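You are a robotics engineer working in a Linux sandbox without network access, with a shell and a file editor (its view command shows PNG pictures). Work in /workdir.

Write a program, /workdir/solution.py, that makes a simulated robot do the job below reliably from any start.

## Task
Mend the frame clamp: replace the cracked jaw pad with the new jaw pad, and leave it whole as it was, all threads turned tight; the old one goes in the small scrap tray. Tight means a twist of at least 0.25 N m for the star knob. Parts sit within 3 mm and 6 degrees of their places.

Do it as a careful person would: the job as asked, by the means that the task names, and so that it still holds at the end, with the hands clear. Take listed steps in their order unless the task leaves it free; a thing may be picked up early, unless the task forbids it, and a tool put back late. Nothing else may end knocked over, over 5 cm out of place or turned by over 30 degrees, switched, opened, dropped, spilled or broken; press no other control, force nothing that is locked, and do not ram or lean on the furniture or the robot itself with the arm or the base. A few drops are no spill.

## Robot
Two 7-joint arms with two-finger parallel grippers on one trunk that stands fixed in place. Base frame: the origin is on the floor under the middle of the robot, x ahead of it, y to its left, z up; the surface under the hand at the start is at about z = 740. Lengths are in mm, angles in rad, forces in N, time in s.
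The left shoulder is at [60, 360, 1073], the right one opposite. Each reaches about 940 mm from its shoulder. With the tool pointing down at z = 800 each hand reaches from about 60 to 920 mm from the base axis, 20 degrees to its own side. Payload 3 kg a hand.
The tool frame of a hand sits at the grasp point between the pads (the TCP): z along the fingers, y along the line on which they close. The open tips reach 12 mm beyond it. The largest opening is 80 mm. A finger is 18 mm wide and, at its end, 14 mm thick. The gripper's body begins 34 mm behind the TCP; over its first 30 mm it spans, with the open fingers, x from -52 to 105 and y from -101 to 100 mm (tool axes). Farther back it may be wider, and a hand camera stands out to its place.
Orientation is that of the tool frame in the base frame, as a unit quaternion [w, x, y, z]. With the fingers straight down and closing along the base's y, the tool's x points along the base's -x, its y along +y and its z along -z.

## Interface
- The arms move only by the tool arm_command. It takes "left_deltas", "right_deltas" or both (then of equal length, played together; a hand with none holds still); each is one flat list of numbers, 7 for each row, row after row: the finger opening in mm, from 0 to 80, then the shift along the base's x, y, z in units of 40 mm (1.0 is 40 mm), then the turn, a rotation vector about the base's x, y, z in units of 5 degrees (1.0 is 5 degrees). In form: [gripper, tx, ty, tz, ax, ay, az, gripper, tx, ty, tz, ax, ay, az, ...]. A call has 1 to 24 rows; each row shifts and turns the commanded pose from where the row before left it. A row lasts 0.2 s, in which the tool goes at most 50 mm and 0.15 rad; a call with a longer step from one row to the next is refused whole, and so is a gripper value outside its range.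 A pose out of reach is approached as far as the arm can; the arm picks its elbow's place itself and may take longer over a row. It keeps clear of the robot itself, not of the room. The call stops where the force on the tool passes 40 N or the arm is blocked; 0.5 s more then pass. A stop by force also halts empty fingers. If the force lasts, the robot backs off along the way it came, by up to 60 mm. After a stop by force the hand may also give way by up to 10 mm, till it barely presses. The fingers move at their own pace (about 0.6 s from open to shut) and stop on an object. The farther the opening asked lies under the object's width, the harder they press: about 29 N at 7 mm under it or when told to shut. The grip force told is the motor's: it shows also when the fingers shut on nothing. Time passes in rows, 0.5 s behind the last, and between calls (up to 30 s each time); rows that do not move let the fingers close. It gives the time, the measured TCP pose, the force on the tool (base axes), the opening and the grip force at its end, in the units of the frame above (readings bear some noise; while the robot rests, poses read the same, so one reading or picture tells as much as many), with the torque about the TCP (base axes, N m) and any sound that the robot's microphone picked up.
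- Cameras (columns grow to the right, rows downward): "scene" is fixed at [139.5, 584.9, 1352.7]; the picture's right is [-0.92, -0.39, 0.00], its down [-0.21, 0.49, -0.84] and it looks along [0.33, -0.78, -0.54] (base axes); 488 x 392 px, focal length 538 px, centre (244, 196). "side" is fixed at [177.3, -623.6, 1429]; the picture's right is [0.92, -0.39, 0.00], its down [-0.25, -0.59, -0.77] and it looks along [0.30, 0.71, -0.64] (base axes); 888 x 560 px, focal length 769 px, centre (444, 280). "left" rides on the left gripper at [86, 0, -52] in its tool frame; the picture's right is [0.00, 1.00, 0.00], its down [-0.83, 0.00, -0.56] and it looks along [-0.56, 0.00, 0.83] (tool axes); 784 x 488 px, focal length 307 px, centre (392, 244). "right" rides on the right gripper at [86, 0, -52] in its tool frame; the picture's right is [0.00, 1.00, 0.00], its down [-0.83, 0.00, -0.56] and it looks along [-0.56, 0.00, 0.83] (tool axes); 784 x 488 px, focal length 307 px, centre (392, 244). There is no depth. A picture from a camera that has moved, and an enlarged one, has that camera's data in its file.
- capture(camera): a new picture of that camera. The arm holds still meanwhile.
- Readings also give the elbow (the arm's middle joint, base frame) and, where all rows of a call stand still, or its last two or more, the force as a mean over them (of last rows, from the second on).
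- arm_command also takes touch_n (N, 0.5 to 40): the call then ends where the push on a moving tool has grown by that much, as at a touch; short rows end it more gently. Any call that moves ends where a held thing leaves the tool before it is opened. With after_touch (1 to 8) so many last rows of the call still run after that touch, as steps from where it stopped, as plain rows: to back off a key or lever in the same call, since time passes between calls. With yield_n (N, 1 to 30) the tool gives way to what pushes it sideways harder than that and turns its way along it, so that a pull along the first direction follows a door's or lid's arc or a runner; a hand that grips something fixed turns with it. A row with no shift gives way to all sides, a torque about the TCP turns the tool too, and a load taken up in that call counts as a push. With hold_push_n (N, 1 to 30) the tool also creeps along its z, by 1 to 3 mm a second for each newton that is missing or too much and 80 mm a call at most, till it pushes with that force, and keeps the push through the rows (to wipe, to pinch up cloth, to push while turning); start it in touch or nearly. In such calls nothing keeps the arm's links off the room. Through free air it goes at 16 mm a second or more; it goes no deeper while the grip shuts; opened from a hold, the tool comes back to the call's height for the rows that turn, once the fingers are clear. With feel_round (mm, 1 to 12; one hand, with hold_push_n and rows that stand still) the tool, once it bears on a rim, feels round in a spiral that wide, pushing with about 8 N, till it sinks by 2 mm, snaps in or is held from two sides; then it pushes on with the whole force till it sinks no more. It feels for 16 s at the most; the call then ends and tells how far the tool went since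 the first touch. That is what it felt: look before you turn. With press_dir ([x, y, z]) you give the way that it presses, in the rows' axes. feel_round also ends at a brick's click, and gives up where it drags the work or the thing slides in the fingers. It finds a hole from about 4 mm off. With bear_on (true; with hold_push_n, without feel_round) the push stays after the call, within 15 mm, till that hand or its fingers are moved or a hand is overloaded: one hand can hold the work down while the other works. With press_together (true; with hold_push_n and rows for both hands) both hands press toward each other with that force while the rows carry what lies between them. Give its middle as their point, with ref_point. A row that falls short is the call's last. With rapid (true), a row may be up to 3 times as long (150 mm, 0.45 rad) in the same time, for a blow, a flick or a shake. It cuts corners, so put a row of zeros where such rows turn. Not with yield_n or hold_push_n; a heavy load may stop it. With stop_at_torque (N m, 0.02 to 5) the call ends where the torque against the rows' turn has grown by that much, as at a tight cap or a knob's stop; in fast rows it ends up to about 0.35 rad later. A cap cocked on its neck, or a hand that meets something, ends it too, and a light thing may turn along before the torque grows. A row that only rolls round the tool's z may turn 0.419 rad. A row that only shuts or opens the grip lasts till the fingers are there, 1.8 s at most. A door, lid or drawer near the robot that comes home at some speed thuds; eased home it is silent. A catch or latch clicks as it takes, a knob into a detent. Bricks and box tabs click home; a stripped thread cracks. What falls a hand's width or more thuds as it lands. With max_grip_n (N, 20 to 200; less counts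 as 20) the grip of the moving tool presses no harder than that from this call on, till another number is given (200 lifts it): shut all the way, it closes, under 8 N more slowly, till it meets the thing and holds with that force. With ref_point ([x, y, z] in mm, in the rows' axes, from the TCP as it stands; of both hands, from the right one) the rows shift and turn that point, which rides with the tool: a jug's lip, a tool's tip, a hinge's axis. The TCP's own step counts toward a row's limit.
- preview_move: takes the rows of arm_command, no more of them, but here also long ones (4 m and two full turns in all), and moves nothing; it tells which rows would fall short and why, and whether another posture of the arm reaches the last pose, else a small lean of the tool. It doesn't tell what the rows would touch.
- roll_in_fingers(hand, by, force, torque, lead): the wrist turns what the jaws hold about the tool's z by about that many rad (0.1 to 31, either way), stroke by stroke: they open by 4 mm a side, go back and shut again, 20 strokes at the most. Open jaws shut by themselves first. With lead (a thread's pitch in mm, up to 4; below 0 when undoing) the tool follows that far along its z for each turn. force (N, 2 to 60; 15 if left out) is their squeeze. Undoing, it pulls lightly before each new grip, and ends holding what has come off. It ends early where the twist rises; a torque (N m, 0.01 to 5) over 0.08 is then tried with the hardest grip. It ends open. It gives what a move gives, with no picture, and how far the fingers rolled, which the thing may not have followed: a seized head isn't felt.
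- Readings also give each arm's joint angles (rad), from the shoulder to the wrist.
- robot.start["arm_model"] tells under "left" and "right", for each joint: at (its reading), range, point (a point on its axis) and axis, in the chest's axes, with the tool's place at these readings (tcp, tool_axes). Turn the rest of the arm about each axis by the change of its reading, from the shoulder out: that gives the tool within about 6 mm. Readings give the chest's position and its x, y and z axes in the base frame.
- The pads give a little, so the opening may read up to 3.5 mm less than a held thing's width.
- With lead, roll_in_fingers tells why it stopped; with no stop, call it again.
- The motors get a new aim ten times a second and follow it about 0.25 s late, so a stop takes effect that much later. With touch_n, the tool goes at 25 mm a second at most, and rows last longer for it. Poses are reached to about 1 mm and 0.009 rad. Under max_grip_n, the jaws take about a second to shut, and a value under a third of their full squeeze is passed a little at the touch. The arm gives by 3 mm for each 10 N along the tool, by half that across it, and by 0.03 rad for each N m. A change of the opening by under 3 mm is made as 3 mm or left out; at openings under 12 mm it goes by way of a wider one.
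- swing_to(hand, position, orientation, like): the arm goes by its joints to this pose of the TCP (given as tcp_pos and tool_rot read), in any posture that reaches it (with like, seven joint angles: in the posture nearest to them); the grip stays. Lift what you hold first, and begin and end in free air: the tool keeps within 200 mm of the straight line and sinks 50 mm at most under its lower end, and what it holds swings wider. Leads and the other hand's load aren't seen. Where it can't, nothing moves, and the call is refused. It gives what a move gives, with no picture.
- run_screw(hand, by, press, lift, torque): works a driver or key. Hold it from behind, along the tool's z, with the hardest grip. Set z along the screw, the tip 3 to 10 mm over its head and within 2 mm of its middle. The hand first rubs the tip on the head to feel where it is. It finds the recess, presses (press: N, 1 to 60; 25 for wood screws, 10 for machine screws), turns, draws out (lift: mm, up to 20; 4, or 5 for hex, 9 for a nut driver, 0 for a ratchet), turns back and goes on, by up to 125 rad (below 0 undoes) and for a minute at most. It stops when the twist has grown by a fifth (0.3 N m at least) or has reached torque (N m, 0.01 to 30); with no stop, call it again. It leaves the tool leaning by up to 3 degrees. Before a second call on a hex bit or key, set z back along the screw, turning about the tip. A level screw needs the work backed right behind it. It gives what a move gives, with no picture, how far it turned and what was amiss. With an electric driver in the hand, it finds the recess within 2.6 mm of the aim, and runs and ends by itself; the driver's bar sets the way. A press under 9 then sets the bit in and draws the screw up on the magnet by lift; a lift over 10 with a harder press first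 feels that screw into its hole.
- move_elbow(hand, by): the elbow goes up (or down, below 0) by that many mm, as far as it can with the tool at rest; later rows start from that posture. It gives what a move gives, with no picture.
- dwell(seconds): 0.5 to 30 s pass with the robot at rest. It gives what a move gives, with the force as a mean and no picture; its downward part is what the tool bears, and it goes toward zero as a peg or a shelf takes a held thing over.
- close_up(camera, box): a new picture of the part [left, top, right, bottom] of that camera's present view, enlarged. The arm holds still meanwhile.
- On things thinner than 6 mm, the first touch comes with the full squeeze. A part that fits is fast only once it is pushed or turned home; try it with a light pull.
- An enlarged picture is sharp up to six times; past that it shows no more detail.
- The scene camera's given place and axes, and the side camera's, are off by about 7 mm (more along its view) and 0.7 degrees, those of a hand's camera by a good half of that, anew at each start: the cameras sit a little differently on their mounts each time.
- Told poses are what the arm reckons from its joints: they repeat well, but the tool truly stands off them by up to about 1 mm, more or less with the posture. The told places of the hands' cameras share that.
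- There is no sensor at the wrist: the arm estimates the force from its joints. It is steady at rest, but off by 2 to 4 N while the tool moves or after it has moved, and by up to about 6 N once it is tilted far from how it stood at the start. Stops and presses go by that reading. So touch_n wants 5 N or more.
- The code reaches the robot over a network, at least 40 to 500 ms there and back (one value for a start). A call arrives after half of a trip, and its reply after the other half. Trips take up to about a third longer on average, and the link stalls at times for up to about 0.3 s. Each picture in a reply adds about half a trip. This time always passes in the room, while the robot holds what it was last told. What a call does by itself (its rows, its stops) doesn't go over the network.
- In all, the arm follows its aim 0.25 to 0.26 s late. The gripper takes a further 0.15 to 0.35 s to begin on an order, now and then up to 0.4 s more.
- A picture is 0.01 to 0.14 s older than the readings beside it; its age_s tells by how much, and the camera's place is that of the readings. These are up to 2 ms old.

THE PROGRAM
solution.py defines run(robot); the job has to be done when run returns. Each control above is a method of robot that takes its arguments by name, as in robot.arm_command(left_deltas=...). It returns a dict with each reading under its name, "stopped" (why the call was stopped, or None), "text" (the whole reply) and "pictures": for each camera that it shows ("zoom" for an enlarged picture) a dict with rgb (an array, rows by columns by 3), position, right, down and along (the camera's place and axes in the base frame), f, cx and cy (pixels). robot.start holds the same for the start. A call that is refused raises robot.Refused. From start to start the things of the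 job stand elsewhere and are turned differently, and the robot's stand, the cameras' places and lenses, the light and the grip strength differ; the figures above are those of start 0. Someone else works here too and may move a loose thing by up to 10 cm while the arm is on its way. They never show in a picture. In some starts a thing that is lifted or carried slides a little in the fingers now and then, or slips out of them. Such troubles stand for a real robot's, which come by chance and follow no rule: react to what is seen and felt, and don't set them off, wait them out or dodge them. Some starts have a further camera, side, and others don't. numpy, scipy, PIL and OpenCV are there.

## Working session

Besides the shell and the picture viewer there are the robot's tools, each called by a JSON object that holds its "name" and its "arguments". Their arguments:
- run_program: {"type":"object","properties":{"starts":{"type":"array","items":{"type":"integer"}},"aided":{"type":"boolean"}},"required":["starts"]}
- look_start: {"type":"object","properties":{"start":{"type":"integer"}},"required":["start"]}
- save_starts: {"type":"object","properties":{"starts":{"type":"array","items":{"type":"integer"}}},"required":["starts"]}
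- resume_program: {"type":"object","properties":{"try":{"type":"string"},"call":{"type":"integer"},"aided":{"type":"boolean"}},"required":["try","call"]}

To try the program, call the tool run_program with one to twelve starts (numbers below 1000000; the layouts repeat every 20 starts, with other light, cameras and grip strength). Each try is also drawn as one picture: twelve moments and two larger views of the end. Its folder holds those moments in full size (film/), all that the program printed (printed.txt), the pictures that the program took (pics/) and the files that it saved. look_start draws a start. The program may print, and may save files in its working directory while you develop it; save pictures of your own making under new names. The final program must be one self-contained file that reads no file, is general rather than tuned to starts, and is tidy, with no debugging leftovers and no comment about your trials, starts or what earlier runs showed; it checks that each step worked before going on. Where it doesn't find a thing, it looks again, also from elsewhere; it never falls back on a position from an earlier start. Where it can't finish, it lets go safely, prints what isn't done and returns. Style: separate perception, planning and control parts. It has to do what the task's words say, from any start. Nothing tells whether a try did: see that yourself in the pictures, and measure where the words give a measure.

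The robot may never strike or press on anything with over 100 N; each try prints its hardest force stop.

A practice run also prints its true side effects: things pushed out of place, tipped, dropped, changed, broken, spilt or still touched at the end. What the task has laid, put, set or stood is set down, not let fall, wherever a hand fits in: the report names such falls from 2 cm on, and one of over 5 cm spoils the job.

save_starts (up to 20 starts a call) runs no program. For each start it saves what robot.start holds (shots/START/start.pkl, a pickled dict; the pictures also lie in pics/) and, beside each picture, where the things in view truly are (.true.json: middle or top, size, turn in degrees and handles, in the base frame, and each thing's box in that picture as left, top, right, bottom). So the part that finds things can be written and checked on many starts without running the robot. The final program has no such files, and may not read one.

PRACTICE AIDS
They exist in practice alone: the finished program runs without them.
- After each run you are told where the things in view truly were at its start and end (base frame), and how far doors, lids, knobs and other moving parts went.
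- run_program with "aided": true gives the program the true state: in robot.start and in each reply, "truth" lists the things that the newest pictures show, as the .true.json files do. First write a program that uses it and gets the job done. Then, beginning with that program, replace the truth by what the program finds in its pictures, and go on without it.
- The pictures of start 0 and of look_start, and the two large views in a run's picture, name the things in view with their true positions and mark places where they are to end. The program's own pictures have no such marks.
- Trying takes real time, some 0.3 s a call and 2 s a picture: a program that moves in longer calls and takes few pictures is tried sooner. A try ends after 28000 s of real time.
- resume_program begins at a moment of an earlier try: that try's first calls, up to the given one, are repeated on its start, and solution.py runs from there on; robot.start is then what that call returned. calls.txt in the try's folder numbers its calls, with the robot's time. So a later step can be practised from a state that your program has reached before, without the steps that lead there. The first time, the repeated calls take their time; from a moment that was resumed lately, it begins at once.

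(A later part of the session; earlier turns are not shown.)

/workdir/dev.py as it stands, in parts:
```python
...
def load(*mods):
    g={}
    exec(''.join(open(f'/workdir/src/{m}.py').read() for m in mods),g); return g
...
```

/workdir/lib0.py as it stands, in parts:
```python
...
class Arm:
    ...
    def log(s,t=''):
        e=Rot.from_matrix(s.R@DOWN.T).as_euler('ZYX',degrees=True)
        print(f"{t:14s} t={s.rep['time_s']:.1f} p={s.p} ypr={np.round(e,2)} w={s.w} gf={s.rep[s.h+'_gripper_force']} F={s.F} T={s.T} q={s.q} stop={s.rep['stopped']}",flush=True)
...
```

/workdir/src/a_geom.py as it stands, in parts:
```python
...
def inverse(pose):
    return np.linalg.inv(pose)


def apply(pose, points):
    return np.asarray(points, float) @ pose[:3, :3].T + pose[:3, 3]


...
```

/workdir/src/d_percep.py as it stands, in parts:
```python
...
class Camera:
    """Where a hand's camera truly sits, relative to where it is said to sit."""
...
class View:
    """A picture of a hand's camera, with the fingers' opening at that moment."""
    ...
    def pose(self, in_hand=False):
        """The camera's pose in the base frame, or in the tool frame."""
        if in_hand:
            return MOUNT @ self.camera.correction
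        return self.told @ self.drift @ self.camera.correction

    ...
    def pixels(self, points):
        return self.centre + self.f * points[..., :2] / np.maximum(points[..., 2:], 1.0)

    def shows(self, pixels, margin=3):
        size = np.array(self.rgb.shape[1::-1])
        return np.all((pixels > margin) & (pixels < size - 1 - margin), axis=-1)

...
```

View /workdir/v/a.png

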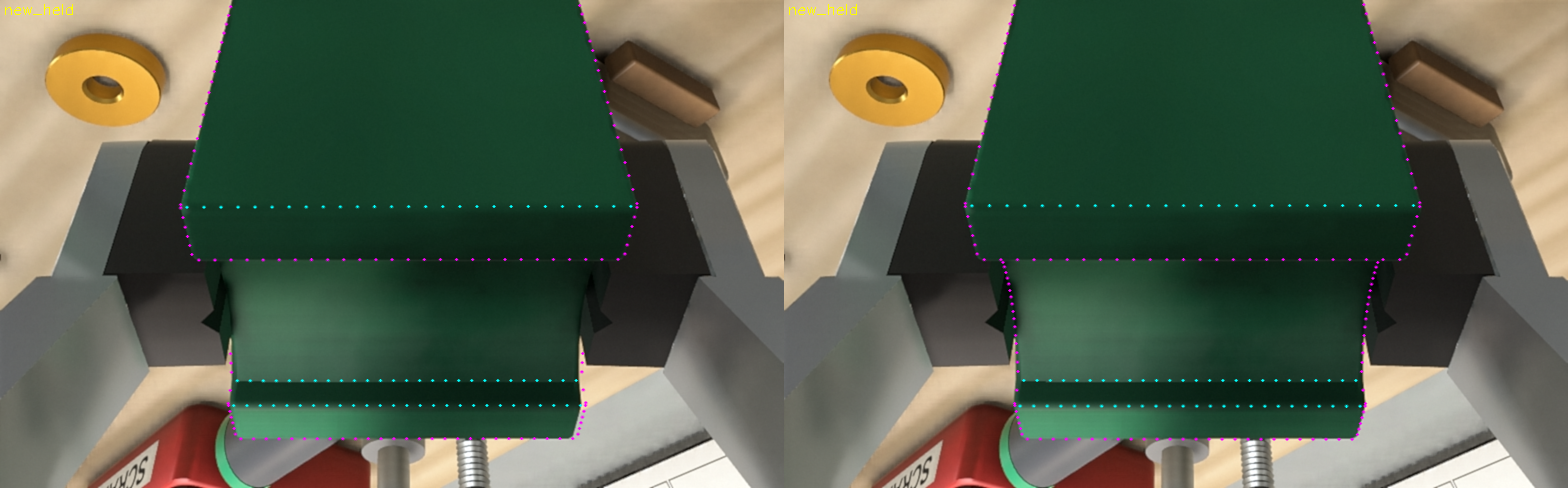

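```bash
cd /workdir; cat > t8.py <<'E'
from dev import *
import json
cam=Camera(); ims=[]
for s in range(20):
    st=pickle.load(open(f'shots/{s}/start.pkl','rb'))
    T={t['name']:t for f in glob.glob(f'shots/{s}/pics/*.true.json') for t in json.load(open(f))['things']}
    w=np.array(T['thrust washer']['centre'])
    for h in ('left','right'):
        v=View(st['pictures'][h],cam,80); L=np.log(cv2.GaussianBlur(v.rgb.astype(np.float32),(0,0),1.5)+8)
        def at(p):
            px=v.pixels(apply(inverse(v.pose()),np.array(p,float)))
            if not v.shows(px,5): return ' '*17
            r,g,b=L[int(px[1]),int(px[0])]; return f'{np.exp(g)-8:4.0f} {r-g:5.2f} {g-b:5.2f} '
        gray=cv2.cvtColor(v.rgb,cv2.COLOR_RGB2GRAY).astype(np.float32)
        noise=np.median(abs(cv2.Laplacian(gray,cv2.CV_32F)))/0.6745/np.sqrt(20)
        if h=='left' or s%3==0: print(f'{s:2d}',h[0],'wood',at([w[0]+90,w[1]+(100 if h=='left' else -100),749]),'knob',at([w[0],w[1],853]),'jaw',at([w[0],w[1]+55,819]),'tray',at([w[0]+30,w[1]-204,753]),'n %.1f'%noise)
E
python3 t8.py
```

```text
 0 l wood  152  0.13  0.24  knob  156 -0.68  0.32  jaw   80  0.04  0.01  tray                   n 0.7
 0 r wood  166  0.18  0.27  knob  151 -0.87  0.40  jaw   53  0.03  0.02  tray   84  0.91  0.07  n 1.0
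 1 l wood  153  0.13  0.25  knob                   jaw                   tray                   n 0.7
 2 l wood  119  0.14  0.30  knob  132 -0.64  0.37  jaw   60  0.03  0.06  tray   73  0.75  0.10  n 1.0
 3 l wood  156  0.15  0.24  knob                   jaw   81  0.05  0.03  tray                   n 0.7
 3 r wood  164  0.16  0.25  knob  162 -0.88  0.39  jaw                   tray   85  0.88  0.07  n 2.0
 4 l wood  151  0.14  0.25  knob  165 -0.80  0.35  jaw   67  0.01  0.01  tray   64  0.99  0.06  n 1.3
 5 l wood  128  0.15  0.26  knob  141 -0.71  0.34  jaw   67  0.03  0.02  tray   67  0.91  0.05  n 1.3
 6 l wood  139  0.12  0.23  knob                   jaw                   tray                   n 1.0
 6 r wood  150  0.10  0.20  knob                   jaw                   tray   74  0.85  0.01  n 0.7
 7 l wood  197  0.14  0.24  knob                   jaw                   tray                   n 1.3
 8 l wood  148  0.09  0.20  knob  170 -0.66  0.26  jaw   89 -0.03 -0.02  tray   82  0.79  0.01  n 1.7
 9 l wood  146  0.22  0.31  knob  143 -0.69  0.41  jaw   71  0.11  0.06  tray                   n 1.0
 9 r wood  159  0.29  0.35  knob  148 -0.64  0.49  jaw   56  0.17  0.13  tray  102  0.87  0.18  n 0.7
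10 l wood  138  0.12  0.25  knob  162 -0.84  0.36  jaw   61  0.00  0.01  tray   76  0.86  0.06  n 1.7
11 l wood  150  0.10  0.24  knob  174 -0.77  0.30  jaw   78 -0.00 -0.03  tray   81  0.93  0.05  n 1.7
12 l wood  156  0.10  0.19  knob  168 -0.70  0.30  jaw   77  0.00 -0.02  tray   62  0.99  0.04  n 1.3
12 r wood  175  0.14  0.22  knob  170 -0.85  0.36  jaw   56  0.01  0.00  tray   82  0.83  0.05  n 0.7
13 l wood  140  0.13  0.28  knob  159 -0.61  0.33  jaw   81  0.01  0.04  tray   74  0.88  0.09  n 1.0
14 l wood  141  0.15  0.30  knob  163 -0.59  0.36  jaw   81  0.05  0.08  tray                   n 1.0
15 l wood  143  0.13  0.24  knob   37 -0.17  0.14  jaw   57 -0.00  0.01  tray   60  0.94  0.07  n 1.7
15 r wood  165  0.13  0.22  knob  159 -0.94  0.36  jaw  159 -0.93  0.36  tray   79  0.83  0.05  n 1.0
16 l wood  189  0.13  0.25  knob  211 -0.74  0.32  jaw   93  0.01  0.02  tray   76  1.04  0.09  n 1.7
17 l wood  201  0.12  0.19  knob  248 -0.55  0.25  jaw  134  0.01 -0.01  tray                   n 0.7
18 l wood  143  0.10  0.20  knob  135 -0.65  0.30  jaw   70 -0.00 -0.01  tray                   n 0.7
18 r wood  154  0.14  0.20  knob  145 -0.79  0.33  jaw   54  0.01 -0.03  tray   84  0.83  0.01  n 0.7
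19 l wood  141  0.19  0.28  knob                   jaw                   tray                   n 1.7
```

```bash
cd /workdir; ls -la . src runs; wc -l src/*.py dev.py shapes_p.py ba.py
```

```text
.:
total 140
drwxr-xr-x  8 agent agent 4096 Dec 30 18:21 .
drwxr-xr-x 22 root  root  4096 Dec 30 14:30 ..
-rw-r--r--  1 agent agent 1665 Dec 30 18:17 P1.pkl
-rw-r--r--  1 agent agent 1721 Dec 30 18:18 P2.pkl
-rw-r--r--  1 agent agent 2587 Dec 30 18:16 ba.py
-rw-r--r--  1 agent agent  789 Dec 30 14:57 dbg0.py
-rw-r--r--  1 agent agent 1625 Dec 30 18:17 dev.py
-rw-r--r--  1 agent agent  954 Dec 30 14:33 e1.py
-rw-r--r--  1 agent agent 1501 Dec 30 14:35 e2.py
-rw-r--r--  1 agent agent  879 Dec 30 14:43 e3.py
-rw-r--r--  1 agent agent 2581 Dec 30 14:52 e4.py
-rw-r--r--  1 agent agent 2414 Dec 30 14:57 e5.py
-rw-r--r--  1 agent agent 1400 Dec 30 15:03 e6.py
-rw-r--r--  1 agent agent  865 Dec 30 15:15 e7.py
-rw-r--r--  1 agent agent 2247 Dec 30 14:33 lib0.py
-rw-r--r--  1 agent agent  797 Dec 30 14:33 lst.py
-rw-r--r--  1 agent agent  558 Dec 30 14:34 mm.py
-rw-r--r--  1 agent agent  532 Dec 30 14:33 mont.py
drwxr-xr-x  2 agent agent 4096 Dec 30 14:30 pics
drwxr-xr-x 10 agent agent 4096 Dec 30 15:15 runs
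-rw-r--r--  1 agent agent 2870 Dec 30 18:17 shapes_p.py
drwxr-xr-x 22 agent agent 4096 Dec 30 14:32 shots
-rw-r--r--  1 agent agent 3901 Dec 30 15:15 solution.py
drwxr-xr-x  2 agent agent 4096 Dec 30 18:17 src
drwxr-xr-x  3 agent agent 4096 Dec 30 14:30 start0
-rw-r--r--  1 agent agent  534 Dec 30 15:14 t1.py
-rw-r--r--  1 agent agent  974 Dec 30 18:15 t2.py
-rw-r--r--  1 agent agent  729 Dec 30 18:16 t3.py
-rw-r--r--  1 agent agent 1817 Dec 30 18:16 t4.py
-rw-r--r--  1 agent agent 2242 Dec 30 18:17 t4b.py
-rw-r--r--  1 agent agent  423 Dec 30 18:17 t5.py
-rw-r--r--  1 agent agent  454 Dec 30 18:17 t6.py
-rw-r--r--  1 agent agent  548 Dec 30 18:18 t7.py
-rw-r--r--  1 agent agent 1016 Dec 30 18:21 t8.py
drwxr-xr-x  2 agent agent 4096 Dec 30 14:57 v

runs:
total 40
drwxr-xr-x 10 agent agent 4096 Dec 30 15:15 .
drwxr-xr-x  8 agent agent 4096 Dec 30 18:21 ..
drwxr-xr-x  4 agent agent 4096 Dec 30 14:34 002_start0
drwxr-xr-x  4 agent agent 4096 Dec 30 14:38 003_start0
drwxr-xr-x  4 agent agent 4096 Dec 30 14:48 004_start0
drwxr-xr-x  4 agent agent 4096 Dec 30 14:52 005_start0
drwxr-xr-x  4 agent agent 4096 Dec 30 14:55 006_start0
drwxr-xr-x  4 agent agent 4096 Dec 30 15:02 007_start0
drwxr-xr-x  4 agent agent 4096 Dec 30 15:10 008_start0
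drwxr-xr-x  4 agent agent 4096 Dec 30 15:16 009_start0

src:
total 36
drwxr-xr-x 2 agent agent  4096 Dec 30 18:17 .
drwxr-xr-x 8 agent agent  4096 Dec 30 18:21 ..
-rw-r--r-- 1 agent agent  1792 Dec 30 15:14 a_geom.py
-rw-r--r-- 1 agent agent  4243 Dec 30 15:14 b_models.py
-rw-r--r-- 1 agent agent   312 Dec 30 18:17 c_parts.py
-rw-r--r-- 1 agent agent 10561 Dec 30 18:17 d_percep.py
   78 src/a_geom.py
   98 src/b_models.py
    7 src/c_parts.py
  218 src/d_percep.py
   28 dev.py
   39 shapes_p.py
   43 ba.py
  511 total
```

```bash
cd /workdir; cat src/a_geom.py src/b_models.py src/c_parts.py src/d_percep.py
```

```text
"""Mend the frame clamp: swap the cracked jaw pad for the new one.

Parts of this file: geometry, models, perception, planning, control, the job.
Lengths are in mm and angles in degrees; a pose is a 4 x 4 matrix.
"""
import itertools

import cv2
import numpy as np
from scipy.spatial.transform import Rotation


# ============================================================== geometry

def shift(x=0.0, y=0.0, z=0.0):
    pose = np.eye(4)
    pose[:3, 3] = x, y, z
    return pose


def turn(axis, degrees):
    pose = np.eye(4)
    pose[:3, :3] = Rotation.from_euler(axis, degrees, degrees=True).as_matrix()
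    return pose


def nudge(step):
    """The pose of a shift (mm) and a rotation vector (rad)."""
    pose = shift(*step[:3])
    pose[:3, :3] = Rotation.from_rotvec(step[3:]).as_matrix()
    return pose


def inverse(pose):
    return np.linalg.inv(pose)


def apply(pose, points):
    return np.asarray(points, float) @ pose[:3, :3].T + pose[:3, 3]


def rotation_vector(matrix):
    return Rotation.from_matrix(matrix[:3, :3]).as_rotvec()


def unit(vectors):
    return vectors / np.maximum(np.linalg.norm(vectors, axis=-1, keepdims=True), 1e-9)


def dot(a, b):
    return np.sum(a * b, axis=-1)


def wrap(angle, period=360.0):
    return (angle + period / 2) % period - period / 2


def heading(pose, axis=0):
    return float(np.degrees(np.arctan2(pose[1, axis], pose[0, axis])))


def angle_between(a, b):
    return float(np.degrees(np.arccos(np.clip(dot(unit(a), unit(b)), -1, 1))))


def lean(pose):
    """How far the z axis of a pose is from straight up."""
    return angle_between(pose[:3, 2], np.array([0.0, 0.0, 1.0]))


def at_height(pose, z):
    return shift(z=z - pose[2, 3]) @ pose


def gap_xy(a, b):
    return float(np.linalg.norm(a[:2, 3] - b[:2, 3]))


# ================================================================ models

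class Shape:
    """A surface as triangles, and points along its edges.

    A row of `edges` holds the point, the edge's direction, the normals of the
    two faces that meet there, the length it stands for, the radius by which the
    edge is rounded, and whether it shows also where it is no outline.
    """

    SPACING = 1.5

    def __init__(self, triangles, edges):
        self.triangles = np.asarray(triangles, float).reshape(-1, 3, 3)
        self.edges = np.asarray(edges, float).reshape(-1, 15)
        self.corners = np.unique(self.triangles.reshape(-1, 3).round(3), axis=0)

    def __add__(self, other):
        return Shape(np.concatenate([self.triangles, other.triangles]),
                     np.concatenate([self.edges, other.edges]))

    def placed(self, pose):
        edges = self.edges.copy()
        edges[:, :3] = apply(pose, edges[:, :3])
        for column in (3, 6, 9):
            edges[:, column:column + 3] = edges[:, column:column + 3] @ pose[:3, :3].T
        return Shape(apply(pose, self.triangles), edges)

    def without_edges(self, where):
        return Shape(self.triangles, self.edges[~where(*self.edges[:, :3].T)])

    @classmethod
    def edge_rows(cls, a, b, normal_a, normal_b, radius, sharp):
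        length = np.linalg.norm(b - a)
        if length < 1e-6:
            return []
        count = int(np.ceil(length / cls.SPACING))
        return [[*(a + (b - a) * (i + 0.5) / count), *((b - a) / length),
                 *normal_a, *normal_b, length / count, radius, sharp] for i in range(count)]


def loft(rings, radius=0.0, caps=True, sharp_from=35.0):
    """A solid through closed rings that run anticlockwise and follow each other along z."""
    rings = np.asarray(rings, float)
    ahead = np.roll(rings, -1, axis=1)
    normals = unit(np.cross(ahead[1:] - rings[:-1], rings[1:] - ahead[:-1]))
    triangles = [np.stack([rings[:-1], ahead[:-1], ahead[1:]], 2).reshape(-1, 3, 3),
                 np.stack([rings[:-1], ahead[1:], rings[1:]], 2).reshape(-1, 3, 3)]
    if caps:
        middles = np.broadcast_to(rings.mean(1, keepdims=True), rings.shape)
        triangles += [np.stack([middles[0], ahead[0], rings[0]], 1),
                      np.stack([middles[-1], rings[-1], ahead[-1]], 1)]
        up = np.broadcast_to([0.0, 0.0, 1.0], normals[:1].shape)
        bands = np.concatenate([-up, normals, up])
    else:
        bands = np.concatenate([normals[-1:], normals])
    edges = []

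    def add(a, b, normal_a, normal_b):
        sharp = dot(normal_a, normal_b) < np.cos(np.radians(sharp_from))
        edges.extend(Shape.edge_rows(a, b, normal_a, normal_b, radius * sharp, sharp))

    for i, k in np.ndindex(len(bands) - 1, rings.shape[1]):
        add(rings[i, k], ahead[i, k], bands[i, k], bands[i + 1, k])
    for i, k in np.ndindex(normals.shape[:2]):
        add(rings[i, k], rings[i + 1, k], normals[i, k - 1], normals[i, k])
    return Shape(np.concatenate(triangles), edges)


def marking(points, normal, closed=False):
    """A line that lies on a face with this normal."""
    points = np.asarray(points, float)
    ends = np.roll(points, -1, axis=0) if closed else points[1:]
    return Shape([], [row for a, b in zip(points, ends)
                      for row in Shape.edge_rows(a, b, normal, normal, 0.0, True)])


def ring(radius, z, x=0.0, count=40):
    angle = np.linspace(0, 2 * np.pi, count, endpoint=False)
    return np.stack([x + radius * np.cos(angle), radius * np.sin(angle), np.full(count, z)], 1)


def turned(profile, x=0.0, count=40, **options):
    return loft([ring(radius, z, x, count) for radius, z in profile], **options)


def oblong(x0, x1, y0, y1, z, corner=0.0):
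    steps = np.linspace(0, 90, 7) if corner else [0]
    centres = [(x1 - corner, y1 - corner), (x0 + corner, y1 - corner),
               (x0 + corner, y0 + corner), (x1 - corner, y0 + corner)]
    return [(x + corner * np.cos(a), y + corner * np.sin(a), z)
            for i, (x, y) in enumerate(centres) for a in np.radians(90 * i + np.array(steps))]


def block(x0, x1, y0, y1, z0, z1, radius=0.0, corner=0.0):
    return loft([oblong(x0, x1, y0, y1, z, corner) for z in (z0, z1)], radius)


HAND_FOCAL = 307.0
FAINT_EDGE = 7.0
EDGE_SPREAD = 0.8
MOUNT_SLACK = (4, 4, 4, 0.5, 0.5, 0.5)
ARM_SLACK = (0.3, 0.3, 0.3, 0.04, 0.04, 0.04)
FINGER = loft([oblong(-10.5, 10.5, 16, 27, -26), oblong(-9, 9, 8, 15, -7)]) + block(-9, 9, 0, 14, -7, 12)
MOUNT = shift(86.4, 0, -51.55) @ turn("z", 90) @ turn("x", -34.22)
# ============================================================ perception

class Body:
    """A shape at a pose in the base frame, or in the tool frame if it rides with the hand.

    `slack` tells how far a fit may move it: along its x, y, z (mm) and about
    them (degrees). A body without slack only hides what lies behind it.
    """

    def __init__(self, shape, pose, slack=None, in_hand=False):
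        self.shape, self.pose, self.slack, self.in_hand = shape, pose.copy(), slack, in_hand
        self.support = 0.0


class Camera:
    """Where a hand's camera truly sits, relative to where it is said to sit."""

    def __init__(self):
        self.correction = np.eye(4)


class View:
    """A picture of a hand's camera, with the fingers' opening at that moment."""

    def __init__(self, picture, camera, opening):
        self.rgb = picture["rgb"]
        self.f, self.centre = picture["f"], np.array([picture["cx"], picture["cy"]]) - 0.5
        axes = np.stack([picture[k] for k in ("right", "down", "along")], 1)
        self.told = shift(*picture["position"])
        self.told[:3, :3] = Rotation.from_matrix(axes).as_matrix()
        self.camera, self.opening, self.tool = camera, opening, self.told @ inverse(MOUNT)
        self.drift = np.eye(4)
        self.grain = max(0.8, 0.45 * self.f / HAND_FOCAL)
        self.image = cv2.GaussianBlur(np.sqrt(self.rgb.astype(np.float32) + 4) * 16, (0, 0), 0.8)
        self.maps = {}

    def pose(self, in_hand=False):
        """The camera's pose in the base frame, or in the tool frame."""
        if in_hand:
            return MOUNT @ self.camera.correction
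        return self.told @ self.drift @ self.camera.correction

    def seen(self, body):
        """A body's pose in the camera's frame."""
        return inverse(self.pose(body.in_hand)) @ body.pose

    def pixels(self, points):
        return self.centre + self.f * points[..., :2] / np.maximum(points[..., 2:], 1.0)

    def shows(self, pixels, margin=3):
        size = np.array(self.rgb.shape[1::-1])
        return np.all((pixels > margin) & (pixels < size - 1 - margin), axis=-1)

    def on_level(self, pixel, z):
        """The point at height z that a pixel shows."""
        pose = self.pose()
        ray = pose[:3, :3] @ np.append((np.asarray(pixel) - self.centre) / self.f, 1.0)
        return pose[:3, 3] + ray * (z - pose[2, 3]) / min(ray[2], -0.05)

    def fingers(self):
        return [Body(FINGER, turn("z", side) @ shift(y=self.opening / 2), in_hand=True)
                for side in (0, 180)]

    def silhouette(self, bodies):
        mask = np.zeros(self.rgb.shape[:2], np.uint8)
        for body in bodies:
            triangles = apply(self.seen(body), body.shape.triangles)
            triangles = triangles[triangles[:, :, 2].min(1) > 5]
            for corners in self.pixels(triangles).round().astype(np.int32):
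                cv2.fillConvexPoly(mask, corners, 1)
        return mask.astype(bool)


def hidden(points, triangles, clear=1.2):
    """Which points lie behind one of the triangles, all in the camera's frame."""
    a, b, c = triangles.transpose(1, 0, 2)
    normals = np.cross(b - a, c - a)
    facing = dot(normals, a) < 0
    a, b, c, normals = (part[facing] for part in (a, b, c, normals))
    inside = (points @ np.cross(a, b).T <= 0) & (points @ np.cross(b, c).T <= 0)
    inside &= points @ np.cross(c, a).T <= 0
    i, k = np.nonzero(inside)
    share = dot(a[k], normals[k]) / np.minimum(dot(points[i], normals[k]), -1e-9)
    behind = (share > 0) & ((1 - share) * np.linalg.norm(points[i], axis=1) > clear)
    return np.bincount(i[behind], minlength=len(points)) > 0


def visible_edges(view, body, covers):
    """The edge points of a body that a view shows, in the camera's frame.

    Gives the points, their directions, the length each stands for, and
    whether it is part of an outline.
    """
    pose = view.seen(body)
    eye = inverse(pose)[:3, 3]
    edges = body.shape.edges
    sight = eye - edges[:, :3]
    front_a, front_b = dot(edges[:, 6:9], sight) > 0, dot(edges[:, 9:12], sight) > 0
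    outline = front_a != front_b
    keep = outline | (front_a & (edges[:, 14] > 0))
    edges, sight, outline = edges[keep], unit(sight[keep]), outline[keep]
    along, radius = edges[:, 3:6], edges[:, 13:14]
    middle = unit(edges[:, 6:9] + edges[:, 9:12])
    across = np.cross(along, sight)
    length = edges[:, 12] * np.linalg.norm(across, axis=1)
    across = unit(across) * np.sign(dot(across, middle))[:, None]
    axis = edges[:, :3] - radius * middle / np.maximum(dot(middle, edges[:, 6:9]), 0.5)[:, None]
    points = apply(pose, axis + radius * np.where(outline[:, None], across, middle))
    keep = (points[:, 2] > 10) & view.shows(view.pixels(points)) & (length > 0.05)
    sharp = apply(pose, edges[:, :3])
    if keep.any():
        keep[keep] = ~hidden(sharp[keep], apply(pose, body.shape.triangles), 2.5)
    if keep.any() and len(covers):
        keep[keep] = ~hidden(points[keep], covers)
    return points[keep], along[keep] @ pose[:3, :3].T, length[keep], outline[keep]


def covering(view, bodies):
    """The triangles of these bodies in the camera's frame."""
    return np.concatenate([np.zeros((0, 3, 3))]
                          + [apply(view.seen(body), body.shape.triangles) for body in bodies])


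def image_normals(view, points, along):
    tangent = unit(view.pixels(points + 0.1 * along) - view.pixels(points))
    return np.stack([-tangent[:, 1], tangent[:, 0]], 1)


def find_edges(view, points, along, reach):
    """Looks across each model edge for an edge in the picture, up to `reach` mm away.

    Gives the normal of the plane through the camera and the edge that was
    found, and how clear that edge is (0 to 1).
    """
    pixels, normal = view.pixels(points), image_normals(view, points, along)
    tangent = np.stack([normal[:, 1], -normal[:, 0]], 1)
    span = np.maximum(reach * view.f / points[:, 2], 1.5)[:, None]
    pitch = view.grain / 2
    half = int(np.ceil(span.max() / pitch)) + 3
    steps = np.arange(-half, half + 1) * pitch
    line = pixels[:, None] + steps[None, :, None] * normal[:, None]
    profile = sum(cv2.remap(view.image, (line + side * view.grain * tangent[:, None]).astype(np.float32),
                            None, cv2.INTER_LINEAR, borderMode=cv2.BORDER_REPLICATE)
                  for side in (-2, -1, 0, 1, 2)) / 5
    change = np.linalg.norm(profile[:, 4:] - profile[:, :-4], axis=2)
    before, here, after = change[:, :-2], change[:, 1:-1], change[:, 2:]
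    steps = steps[3:-3]
    peak = (here >= before) & (here > after) & (np.abs(steps) <= span)
    merit = peak * here / (here + 3 * FAINT_EDGE) * np.exp(-0.7 * (steps / span) ** 2)
    rows, best = np.arange(len(points)), merit.argmax(1)
    before, here, after = before[rows, best], here[rows, best], after[rows, best]
    offset = steps[best] + pitch * 0.5 * (after - before) / np.maximum(2 * here - before - after, 1e-3)
    clarity = (merit[rows, best] > 0) * here ** 2 / (here ** 2 + FAINT_EDGE ** 2)
    found = pixels + np.clip(offset, -span[:, 0], span[:, 0])[:, None] * normal - view.centre
    return unit(np.column_stack([normal, -dot(found, normal) / view.f])), clarity


def motion_rows(planes, points, frame):
    """How the distances of points from planes change as a frame that carries them moves."""
    return np.hstack([planes @ frame[:3, :3], np.cross(points - frame[:3, 3], planes) @ frame[:3, :3]])


def fit(views, bodies, reaches=(2.5, 1.5, 0.9, 0.6), gauges=None):
    """Moves the bodies that have slack until their edges lie on those in the pictures.

    With `gauges` (bodies of known pose for each view) the camera's mount is fitted too.
    Sets each body's support: the share of its visible edges that the pictures confirm.
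    """
    free = [body for body in bodies if body.slack is not None]
    unknowns = [(body, "pose", body.slack) for body in free]
    if gauges:
        unknowns.append((views[0].camera, "correction", MOUNT_SLACK))
    if len(views) > 1:
        unknowns += [(view, "drift", ARM_SLACK) for view in views]
    column = {id(owner): 6 * i for i, (owner, _, _) in enumerate(unknowns)}
    sigma = np.concatenate([[*slack[:3], *np.radians(slack[3:])] for _, _, slack in unknowns])
    stiffness = 1 / np.maximum(sigma, 1e-5) ** 2
    travelled = np.zeros(len(sigma))
    for reach in reaches:
        sights = []
        for index, view in enumerate(views):
            for body in free + (gauges[index] if gauges else []):
                others = [b for b in bodies + view.fingers() if b is not body]
                points, along, length, outline = visible_edges(view, body, covering(view, others))
                if len(points):
                    planes, clarity = find_edges(view, points, along, reach)
                    sights.append((view, body, apply(inverse(view.seen(body)), points), planes,
                                   length * np.where(outline, 1.0, 0.5), clarity))
        for _ in range(4):
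            normal, pull = np.diag(stiffness), -stiffness * travelled
            for view, body, local, planes, length, clarity in sights:
                pose = view.seen(body)
                points = apply(pose, local)
                miss = dot(planes, points)
                rows = np.zeros((len(points), len(sigma)))
                movers = [(body, pose, 1), (view.camera, np.eye(4), -1)]
                for owner, frame, sign in movers + ([] if body.in_hand else [(view, np.eye(4), -1)]):
                    if id(owner) in column:
                        rows[:, column[id(owner)]:][:, :6] = sign * motion_rows(planes, points, frame)
                weight = length * clarity / (1 + (miss / (0.35 * reach)) ** 2) / EDGE_SPREAD ** 2
                normal += rows.T @ (rows * weight[:, None])
                pull -= rows.T @ (weight * miss)
            step = np.linalg.solve(normal, pull)
            travelled += step
            for owner, name, _ in unknowns:
                setattr(owner, name, getattr(owner, name) @ nudge(step[column[id(owner)]:][:6]))
    for body in free:
        confirmed = total = 0.0
        for view, seen, local, planes, length, clarity in sights:
            if seen is body:
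                points = apply(view.seen(body), local)
                allowed = np.maximum(0.4, 0.8 * points[:, 2] / view.f)
                confirmed += np.sum(length * clarity * (np.abs(dot(planes, points)) < allowed))
                total += length.sum()
        body.support = confirmed / max(total, 25.0)
    return sights
```

```bash
cd /workdir; cat dev.py shapes_p.py ba.py; python3 -c "
import pickle
P=pickle.load(open('P2.pkl','rb'));print(P)"
```

```text
import pickle,numpy as np,cv2,sys
def load(*mods):
    g={}
    exec(''.join(open(f'/workdir/src/{m}.py').read() for m in mods),g); return g
import glob,os
globals().update(load(*[os.path.basename(f)[:-3] for f in sorted(glob.glob('/workdir/src/[a-z]_*.py'))]))
NOMINAL=np.eye(4); NOMINAL[:3,:3]=np.array([[0,1,0],[-0.8272,0,-0.5619],[-0.5619,0,0.8272]]).T; NOMINAL[:3,3]=[87,0,-51.7]
def mkview(path,cam,w=None):
    p=pickle.load(open(path,'rb'))
    v=View(p,cam,p.get('w',80))
    v.name=os.path.basename(path)[:-4]
    return v
def draw(view,bodies,sc=1,fing=False,crop=None):
    im=cv2.resize(view.rgb[:,:,::-1].copy(),None,fx=sc,fy=sc,interpolation=cv2.INTER_CUBIC)
    al=bodies+([] if getattr(bodies[0],"kind","")=="f" else view.fingers())
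    for b in (al if fing else bodies):
        pts,along,l,o=visible_edges(view,b,covering(view,[x for x in al if x is not b]))
        for (u,v),oo in zip((view.pixels(pts)+0.5)*sc-0.5,o):
            cv2.circle(im,(int(round(u*16)),int(round(v*16))),14,(255,0,255) if oo else (255,255,0),-1,cv2.LINE_AA,4)
    if crop: im=im[crop[1]*sc:crop[3]*sc,crop[0]*sc:crop[2]*sc].copy()
    cv2.putText(im,getattr(view,'name',''),(3,14),0,0.5,(0,255,255),1)
    return im
def sheet(ims,cols,out='v/a.png',sc=1):
    ims=list(ims); h,w=ims[0].shape[:2]
    ims=[cv2.resize(i,(int(w*sc),int(h*sc)),interpolation=cv2.INTER_AREA) for i in ims]
    while len(ims)%cols: ims.append(np.zeros_like(ims[0]))
    cv2.imwrite(out,np.vstack([np.hstack(ims[i:i+cols]) for i in range(0,len(ims),cols)]))
def show(T): return f"{np.round(T[:3,3],2)} rv={np.round(np.degrees(rotation_vector(T)),2)}"
from dev import *
P0=dict(k_r=23,k_a=2,k_hub=10,k_z1=9,k_s1=.78,k_z2=11.5,k_s2=.92,k_z3=15,k_z4=25,k_s5=.9,k_h=28,
 w_r=15,w_i=5.3,w_h=6,
 j_x0=-49,j_x1=77,j_w=22,j_h=18,j_c=8,j_g=-34,j_r0=5,j_r1=5.5,j_gx=50,j_gw=14,j_gd=4,
 p_l=22,p_w=20,p_h=30,p_g=14,p_s=2.5,p_d=7.5,p_r=0.8,
 b_x0=-45,b_x1=77,b_w=25,b_h=20,b_r=2,b_px=50,b_pl=23,b_pw=21,b_t=4,b_ph=28,b_c0=12,b_c1=9,b_ch=52,b_g=-34,b_s=4,b_sh=86,b_st=3,b_gs=4.5,b_gh=68,b_hr=13,b_hz=19,b_hx=-131,
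 f_x=9,f_y=9.3,f_z0=-6,f_z1=12,f_yb=8)
def knob(p):
    a=np.linspace(0,2*np.pi,60,endpoint=False); r=p['k_r']+p['k_a']*np.cos(5*a)
    R=lambda s,z:np.stack([s*r*np.cos(a),s*r*np.sin(a),np.full(60,z)],1)
    return loft([R(p['k_s1'],p['k_z1']),R(p['k_s2'],p['k_z2']),R(1,p['k_z3']),R(1,p['k_z4']),R(p['k_s5'],p['k_h'])],sharp_from=45)+turned([(p['k_hub'],0),(p['k_hub'],p['k_z1'])])
def washer(p):
    return turned([(p['w_r'],0),(p['w_r'],p['w_h']),(p['w_i'],p['w_h']),(p['w_i'],0),(p['w_r'],0)],caps=False,radius=0.5)
def jaw(p):
    s=block(p['j_x0'],p['j_x1'],-p['j_w'],p['j_w'],0,p['j_h'],corner=p['j_c']).without_edges(lambda x,y,z:(z<1)&(abs(x-p['j_gx'])<14.5))
    for x,r in ((0,p['j_r0']),(p['j_g'],p['j_r1'])):
        s=s+marking(ring(r,p['j_h'],x,20),(0,0,1),True)
    t=np.linspace(-1,1,11)
    for sg in (-1,1): s=s+marking(np.stack([p['j_gx']+p['j_gw']*t,0*t+sg*p['j_w'],p['j_gd']*(1-t*t)],1),(0,sg,0))
    return s
def pad(p):
    t=np.linspace(1,-1,9); l,h,g=p['p_l'],p['p_h'],p['p_g']
    prof=[(-l,0),(l,0),(l,h),(g,h)]+[(g*u,h-p['p_s']-(p['p_d']-p['p_s'])*(1-u*u)) for u in t]+[(-g,h),(-l,h)]
    return loft([[(x,z,y) for x,z in prof] for y in (-p['p_w'],p['p_w'])],p['p_r']).placed(turn('x',90))
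def base(p):
    s=block(p['b_x0'],p['b_x1'],-p['b_w'],p['b_w'],0,p['b_h'],p['b_r']).without_edges(lambda x,y,z:(z<9))
    px,l,w,t=p['b_px'],p['b_pl'],p['b_pw'],p['b_t']
    o=lambda z:oblong(px-l-t,px+l+t,-w-t,w+t,z); i=lambda z:oblong(px-l,px+l,-w,w,z)
    s=s+loft([o(p['b_h']),o(p['b_ph']),i(p['b_ph']),i(p['b_h']),o(p['b_h'])],0.8,caps=False)
    s=s+turned([(p['b_c0'],p['b_h']),(p['b_c0'],p['b_ch'])],count=24)+turned([(p['b_c1'],p['b_h']),(p['b_c1'],p['b_ch'])],p['b_g'],count=24)
    s=s+turned([(p['b_s'],p['b_ch']),(p['b_s'],p['b_sh']-3),(p['b_st'],p['b_sh'])],count=16)+turned([(p['b_gs'],p['b_ch']),(p['b_gs'],p['b_gh']-3),(p['b_st'],p['b_gh'])],p['b_g'],count=16)
    s=s+turned([(p['b_hr'],p['b_hx']),(p['b_hr'],p['b_x0']-1)],count=24).placed(shift(z=p['b_hz'])@turn('y',90))
    return s
def gauge(p):
    x,y,z0,z1,yb,xb=[p[k] for k in ('f_x','f_y','f_z0','f_z1','f_yb','f_xb')]
    n=np.array([1.,0,0]); m=np.array([0,0,-1.])
    return (marking([(x,y,z0+1),(x,y,z1-2)],n)+marking([(x,1.5,z1),(x,y-1,z1)],n)+marking([(x,2,z0),(x,y-1.5,z0)],n)
        +marking([(xb,1.5,z0),(xb,yb-1,z0)],m)+marking([(xb+1,yb,z0),(x-1,yb,z0)],m))
MK=dict(k=knob,w=washer,j=jaw,p=pad,b=base,f=gauge)
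from shapes_p import *
from scipy.spatial import cKDTree
import json
def bundle(groups,P,fixed,reaches,cams,psig=1.5):
    names=[k for k in P if k not in fixed and any(b.kind==k[0] for _,B in groups for b in B)]
    unk=[(b,'pose',b.slack) for _,B in groups for b in B if b.slack is not None]+[(c,'correction',(6,6,8,.7,.7,.7)) for c in cams]
    unk+=[(v,'drift',(0.2,0.2,0.2,0.03,0.03,0.03)) for V,_ in groups for v in V]
    col={id(o):6*i for i,(o,_,_) in enumerate(unk)}; n0=6*len(unk)
    sig=np.concatenate([[*s[:3],*np.radians(s[3:])] for _,_,s in unk]+[[psig]*len(names)])
    for i,k in enumerate(names):
        if k in('k_s1','k_s2','k_s5'): sig[n0+i]=0.1
    st=1/np.maximum(sig,1e-5)**2; trav=np.zeros(len(sig))
    for reach in reaches:
        S={k:f(P) for k,f in MK.items()}; D={k:MK[k[0]]({**P,k:P[k]+1e-3}) for k in names}
        N=np.diag(st); g=-st*trav; tot=[]
        for V,B in groups:
            for b in B: b.shape=S[b.kind]
            for v in V:
                for b in B:
                    cov=covering(v,[x for x in B+(v.fingers() if b.kind!='f' else []) if x is not b])
                    pts,al,ln,ol=visible_edges(v,b,cov)
                    if len(pts)<3: continue
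                    pl,cl=find_edges(v,pts,al,reach); miss=dot(pl,pts)
                    rows=np.zeros((len(pts),len(sig)))
                    for o,fr,sg in [(b,v.seen(b),1),(v.camera,np.eye(4),-1)]+([] if b.in_hand else [(v,np.eye(4),-1)]):
                        if id(o) in col: rows[:,col[id(o)]:][:,:6]=sg*motion_rows(pl,pts,fr)
                    for i,k in enumerate(names):
                        if k[0]!=b.kind: continue
                        q=visible_edges(v,Body(D[k],b.pose,in_hand=b.in_hand),np.zeros((0,3,3)))[0]
                        d,j=cKDTree(q).query(pts); rows[:,n0+i]=np.where(d<0.05,dot(pl,q[j]-pts)/1e-3,0)
                    w=ln*np.where(ol,1,.5)*cl/(1+(miss/(0.35*reach))**2)/0.8**2
                    N+=rows.T@(rows*w[:,None]); g-=rows.T@(w*miss); tot.append(miss[cl>.5])
        step=np.linalg.solve(N,g); trav+=step
        for o,n,_ in unk: setattr(o,n,getattr(o,n)@nudge(step[col[id(o)]:][:6]))
        for i,k in enumerate(names): P[k]+=step[n0+i]
    print('median miss',np.median(abs(np.concatenate(tot))))
    sd=np.sqrt(np.diag(np.linalg.inv(N)))
    print(' '.join(f'{k}={P[k]:.2f}({sd[n0+i]:.2f})' for i,k in enumerate(names)))
    S={k:f(P) for k,f in MK.items()}
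    for V,B in groups:
        for b in B: b.shape=S[b.kind]
def mk(kind,pose,slack,in_hand=False):
    b=Body(None,pose,slack,in_hand); b.kind=kind; return b
({'k_r': np.float64(22.49260646311461), 'k_a': np.float64(2.4799279391070796), 'k_hub': np.float64(10.875368047400002), 'k_z1': 11.9, 'k_s1': 0.5, 'k_z2': np.float64(11.8039174337134), 'k_s2': np.float64(0.917523068279242), 'k_z3': np.float64(14.945128221808154), 'k_z4': np.float64(24.85385303510969), 'k_s5': np.float64(0.880910217906178), 'k_h': 28.0052, 'w_r': np.float64(14.899441437019114), 'w_i': np.float64(5.244102812979564), 'w_h': 6.0091, 'j_x0': np.float64(-49.962710216126816), 'j_x1': np.float64(77.84070087203249), 'j_w': np.float64(21.932203520687818), 'j_h': 18.0052, 'j_c': np.float64(8.14352126199446), 'j_g': np.float64(-33.96685576991997), 'j_r0': np.float64(4.668016467604383), 'j_r1': np.float64(5.162359749378839), 'j_gx': 51, 'j_gw': np.float64(14.10157349545766), 'j_gd': np.float64(5.875210118533304), 'p_l': np.float64(21.938566283268518), 'p_w': np.float64(19.935793417998756), 'p_h': 30.0091, 'p_g': np.float64(13.646417736663777), 'p_s': np.float64(2.6894781885615497), 'p_d': np.float64(5.7423394388274325), 'p_r': 0.8052, 'b_x0': np.float64(-48.89876933703309), 'b_x1': np.float64(77.55009825137071), 'b_w': np.float64(24.980404426610114), 'b_h': 20.0013, 'b_r': 2.5, 'b_px': 51, 'b_pl': np.float64(23.63940862653829), 'b_pw': np.float64(20.777294746757317), 'b_t': np.float64(3.745833726199353), 'b_ph': np.float64(29.551121794662777), 'b_c0': np.float64(12.524695461781551), 'b_c1': np.float64(9.542376451270856), 'b_ch': 52.0039, 'b_g': np.float64(-33.89535200978169), 'b_s': np.float64(3.9853837378004178), 'b_sh': 86.0078, 'b_st': np.float64(3.1415679558604617), 'b_gs': np.float64(4.462564039530724), 'b_gh':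 np.float64(68.02833522184358), 'b_hr': np.float64(12.934997998574783), 'b_hz': np.float64(23.84584527559968), 'b_hx': np.float64(-124.95868982425326), 'f_x': np.float64(9.044618862784), 'f_y': np.float64(9.230465034263998), 'f_z0': np.float64(-5.375221043287985), 'f_z1': np.float64(9.610557012936967), 'f_yb': np.float64(8.083031831460527), 'f_xb': np.float64(-8.46755913900582)}, array([[ 9.99976859e-01, -3.99765698e-03, -5.50456323e-03,
        -8.09459611e-01],
       [ 3.97105404e-03,  9.99980425e-01, -4.83536478e-03,
         2.14498631e+00],
       [ 5.52378560e-03,  4.81339396e-03,  9.99973159e-01,
         6.62704556e+00],
       [ 0.00000000e+00,  0.00000000e+00,  0.00000000e+00,
         1.00000000e+00]]))
```

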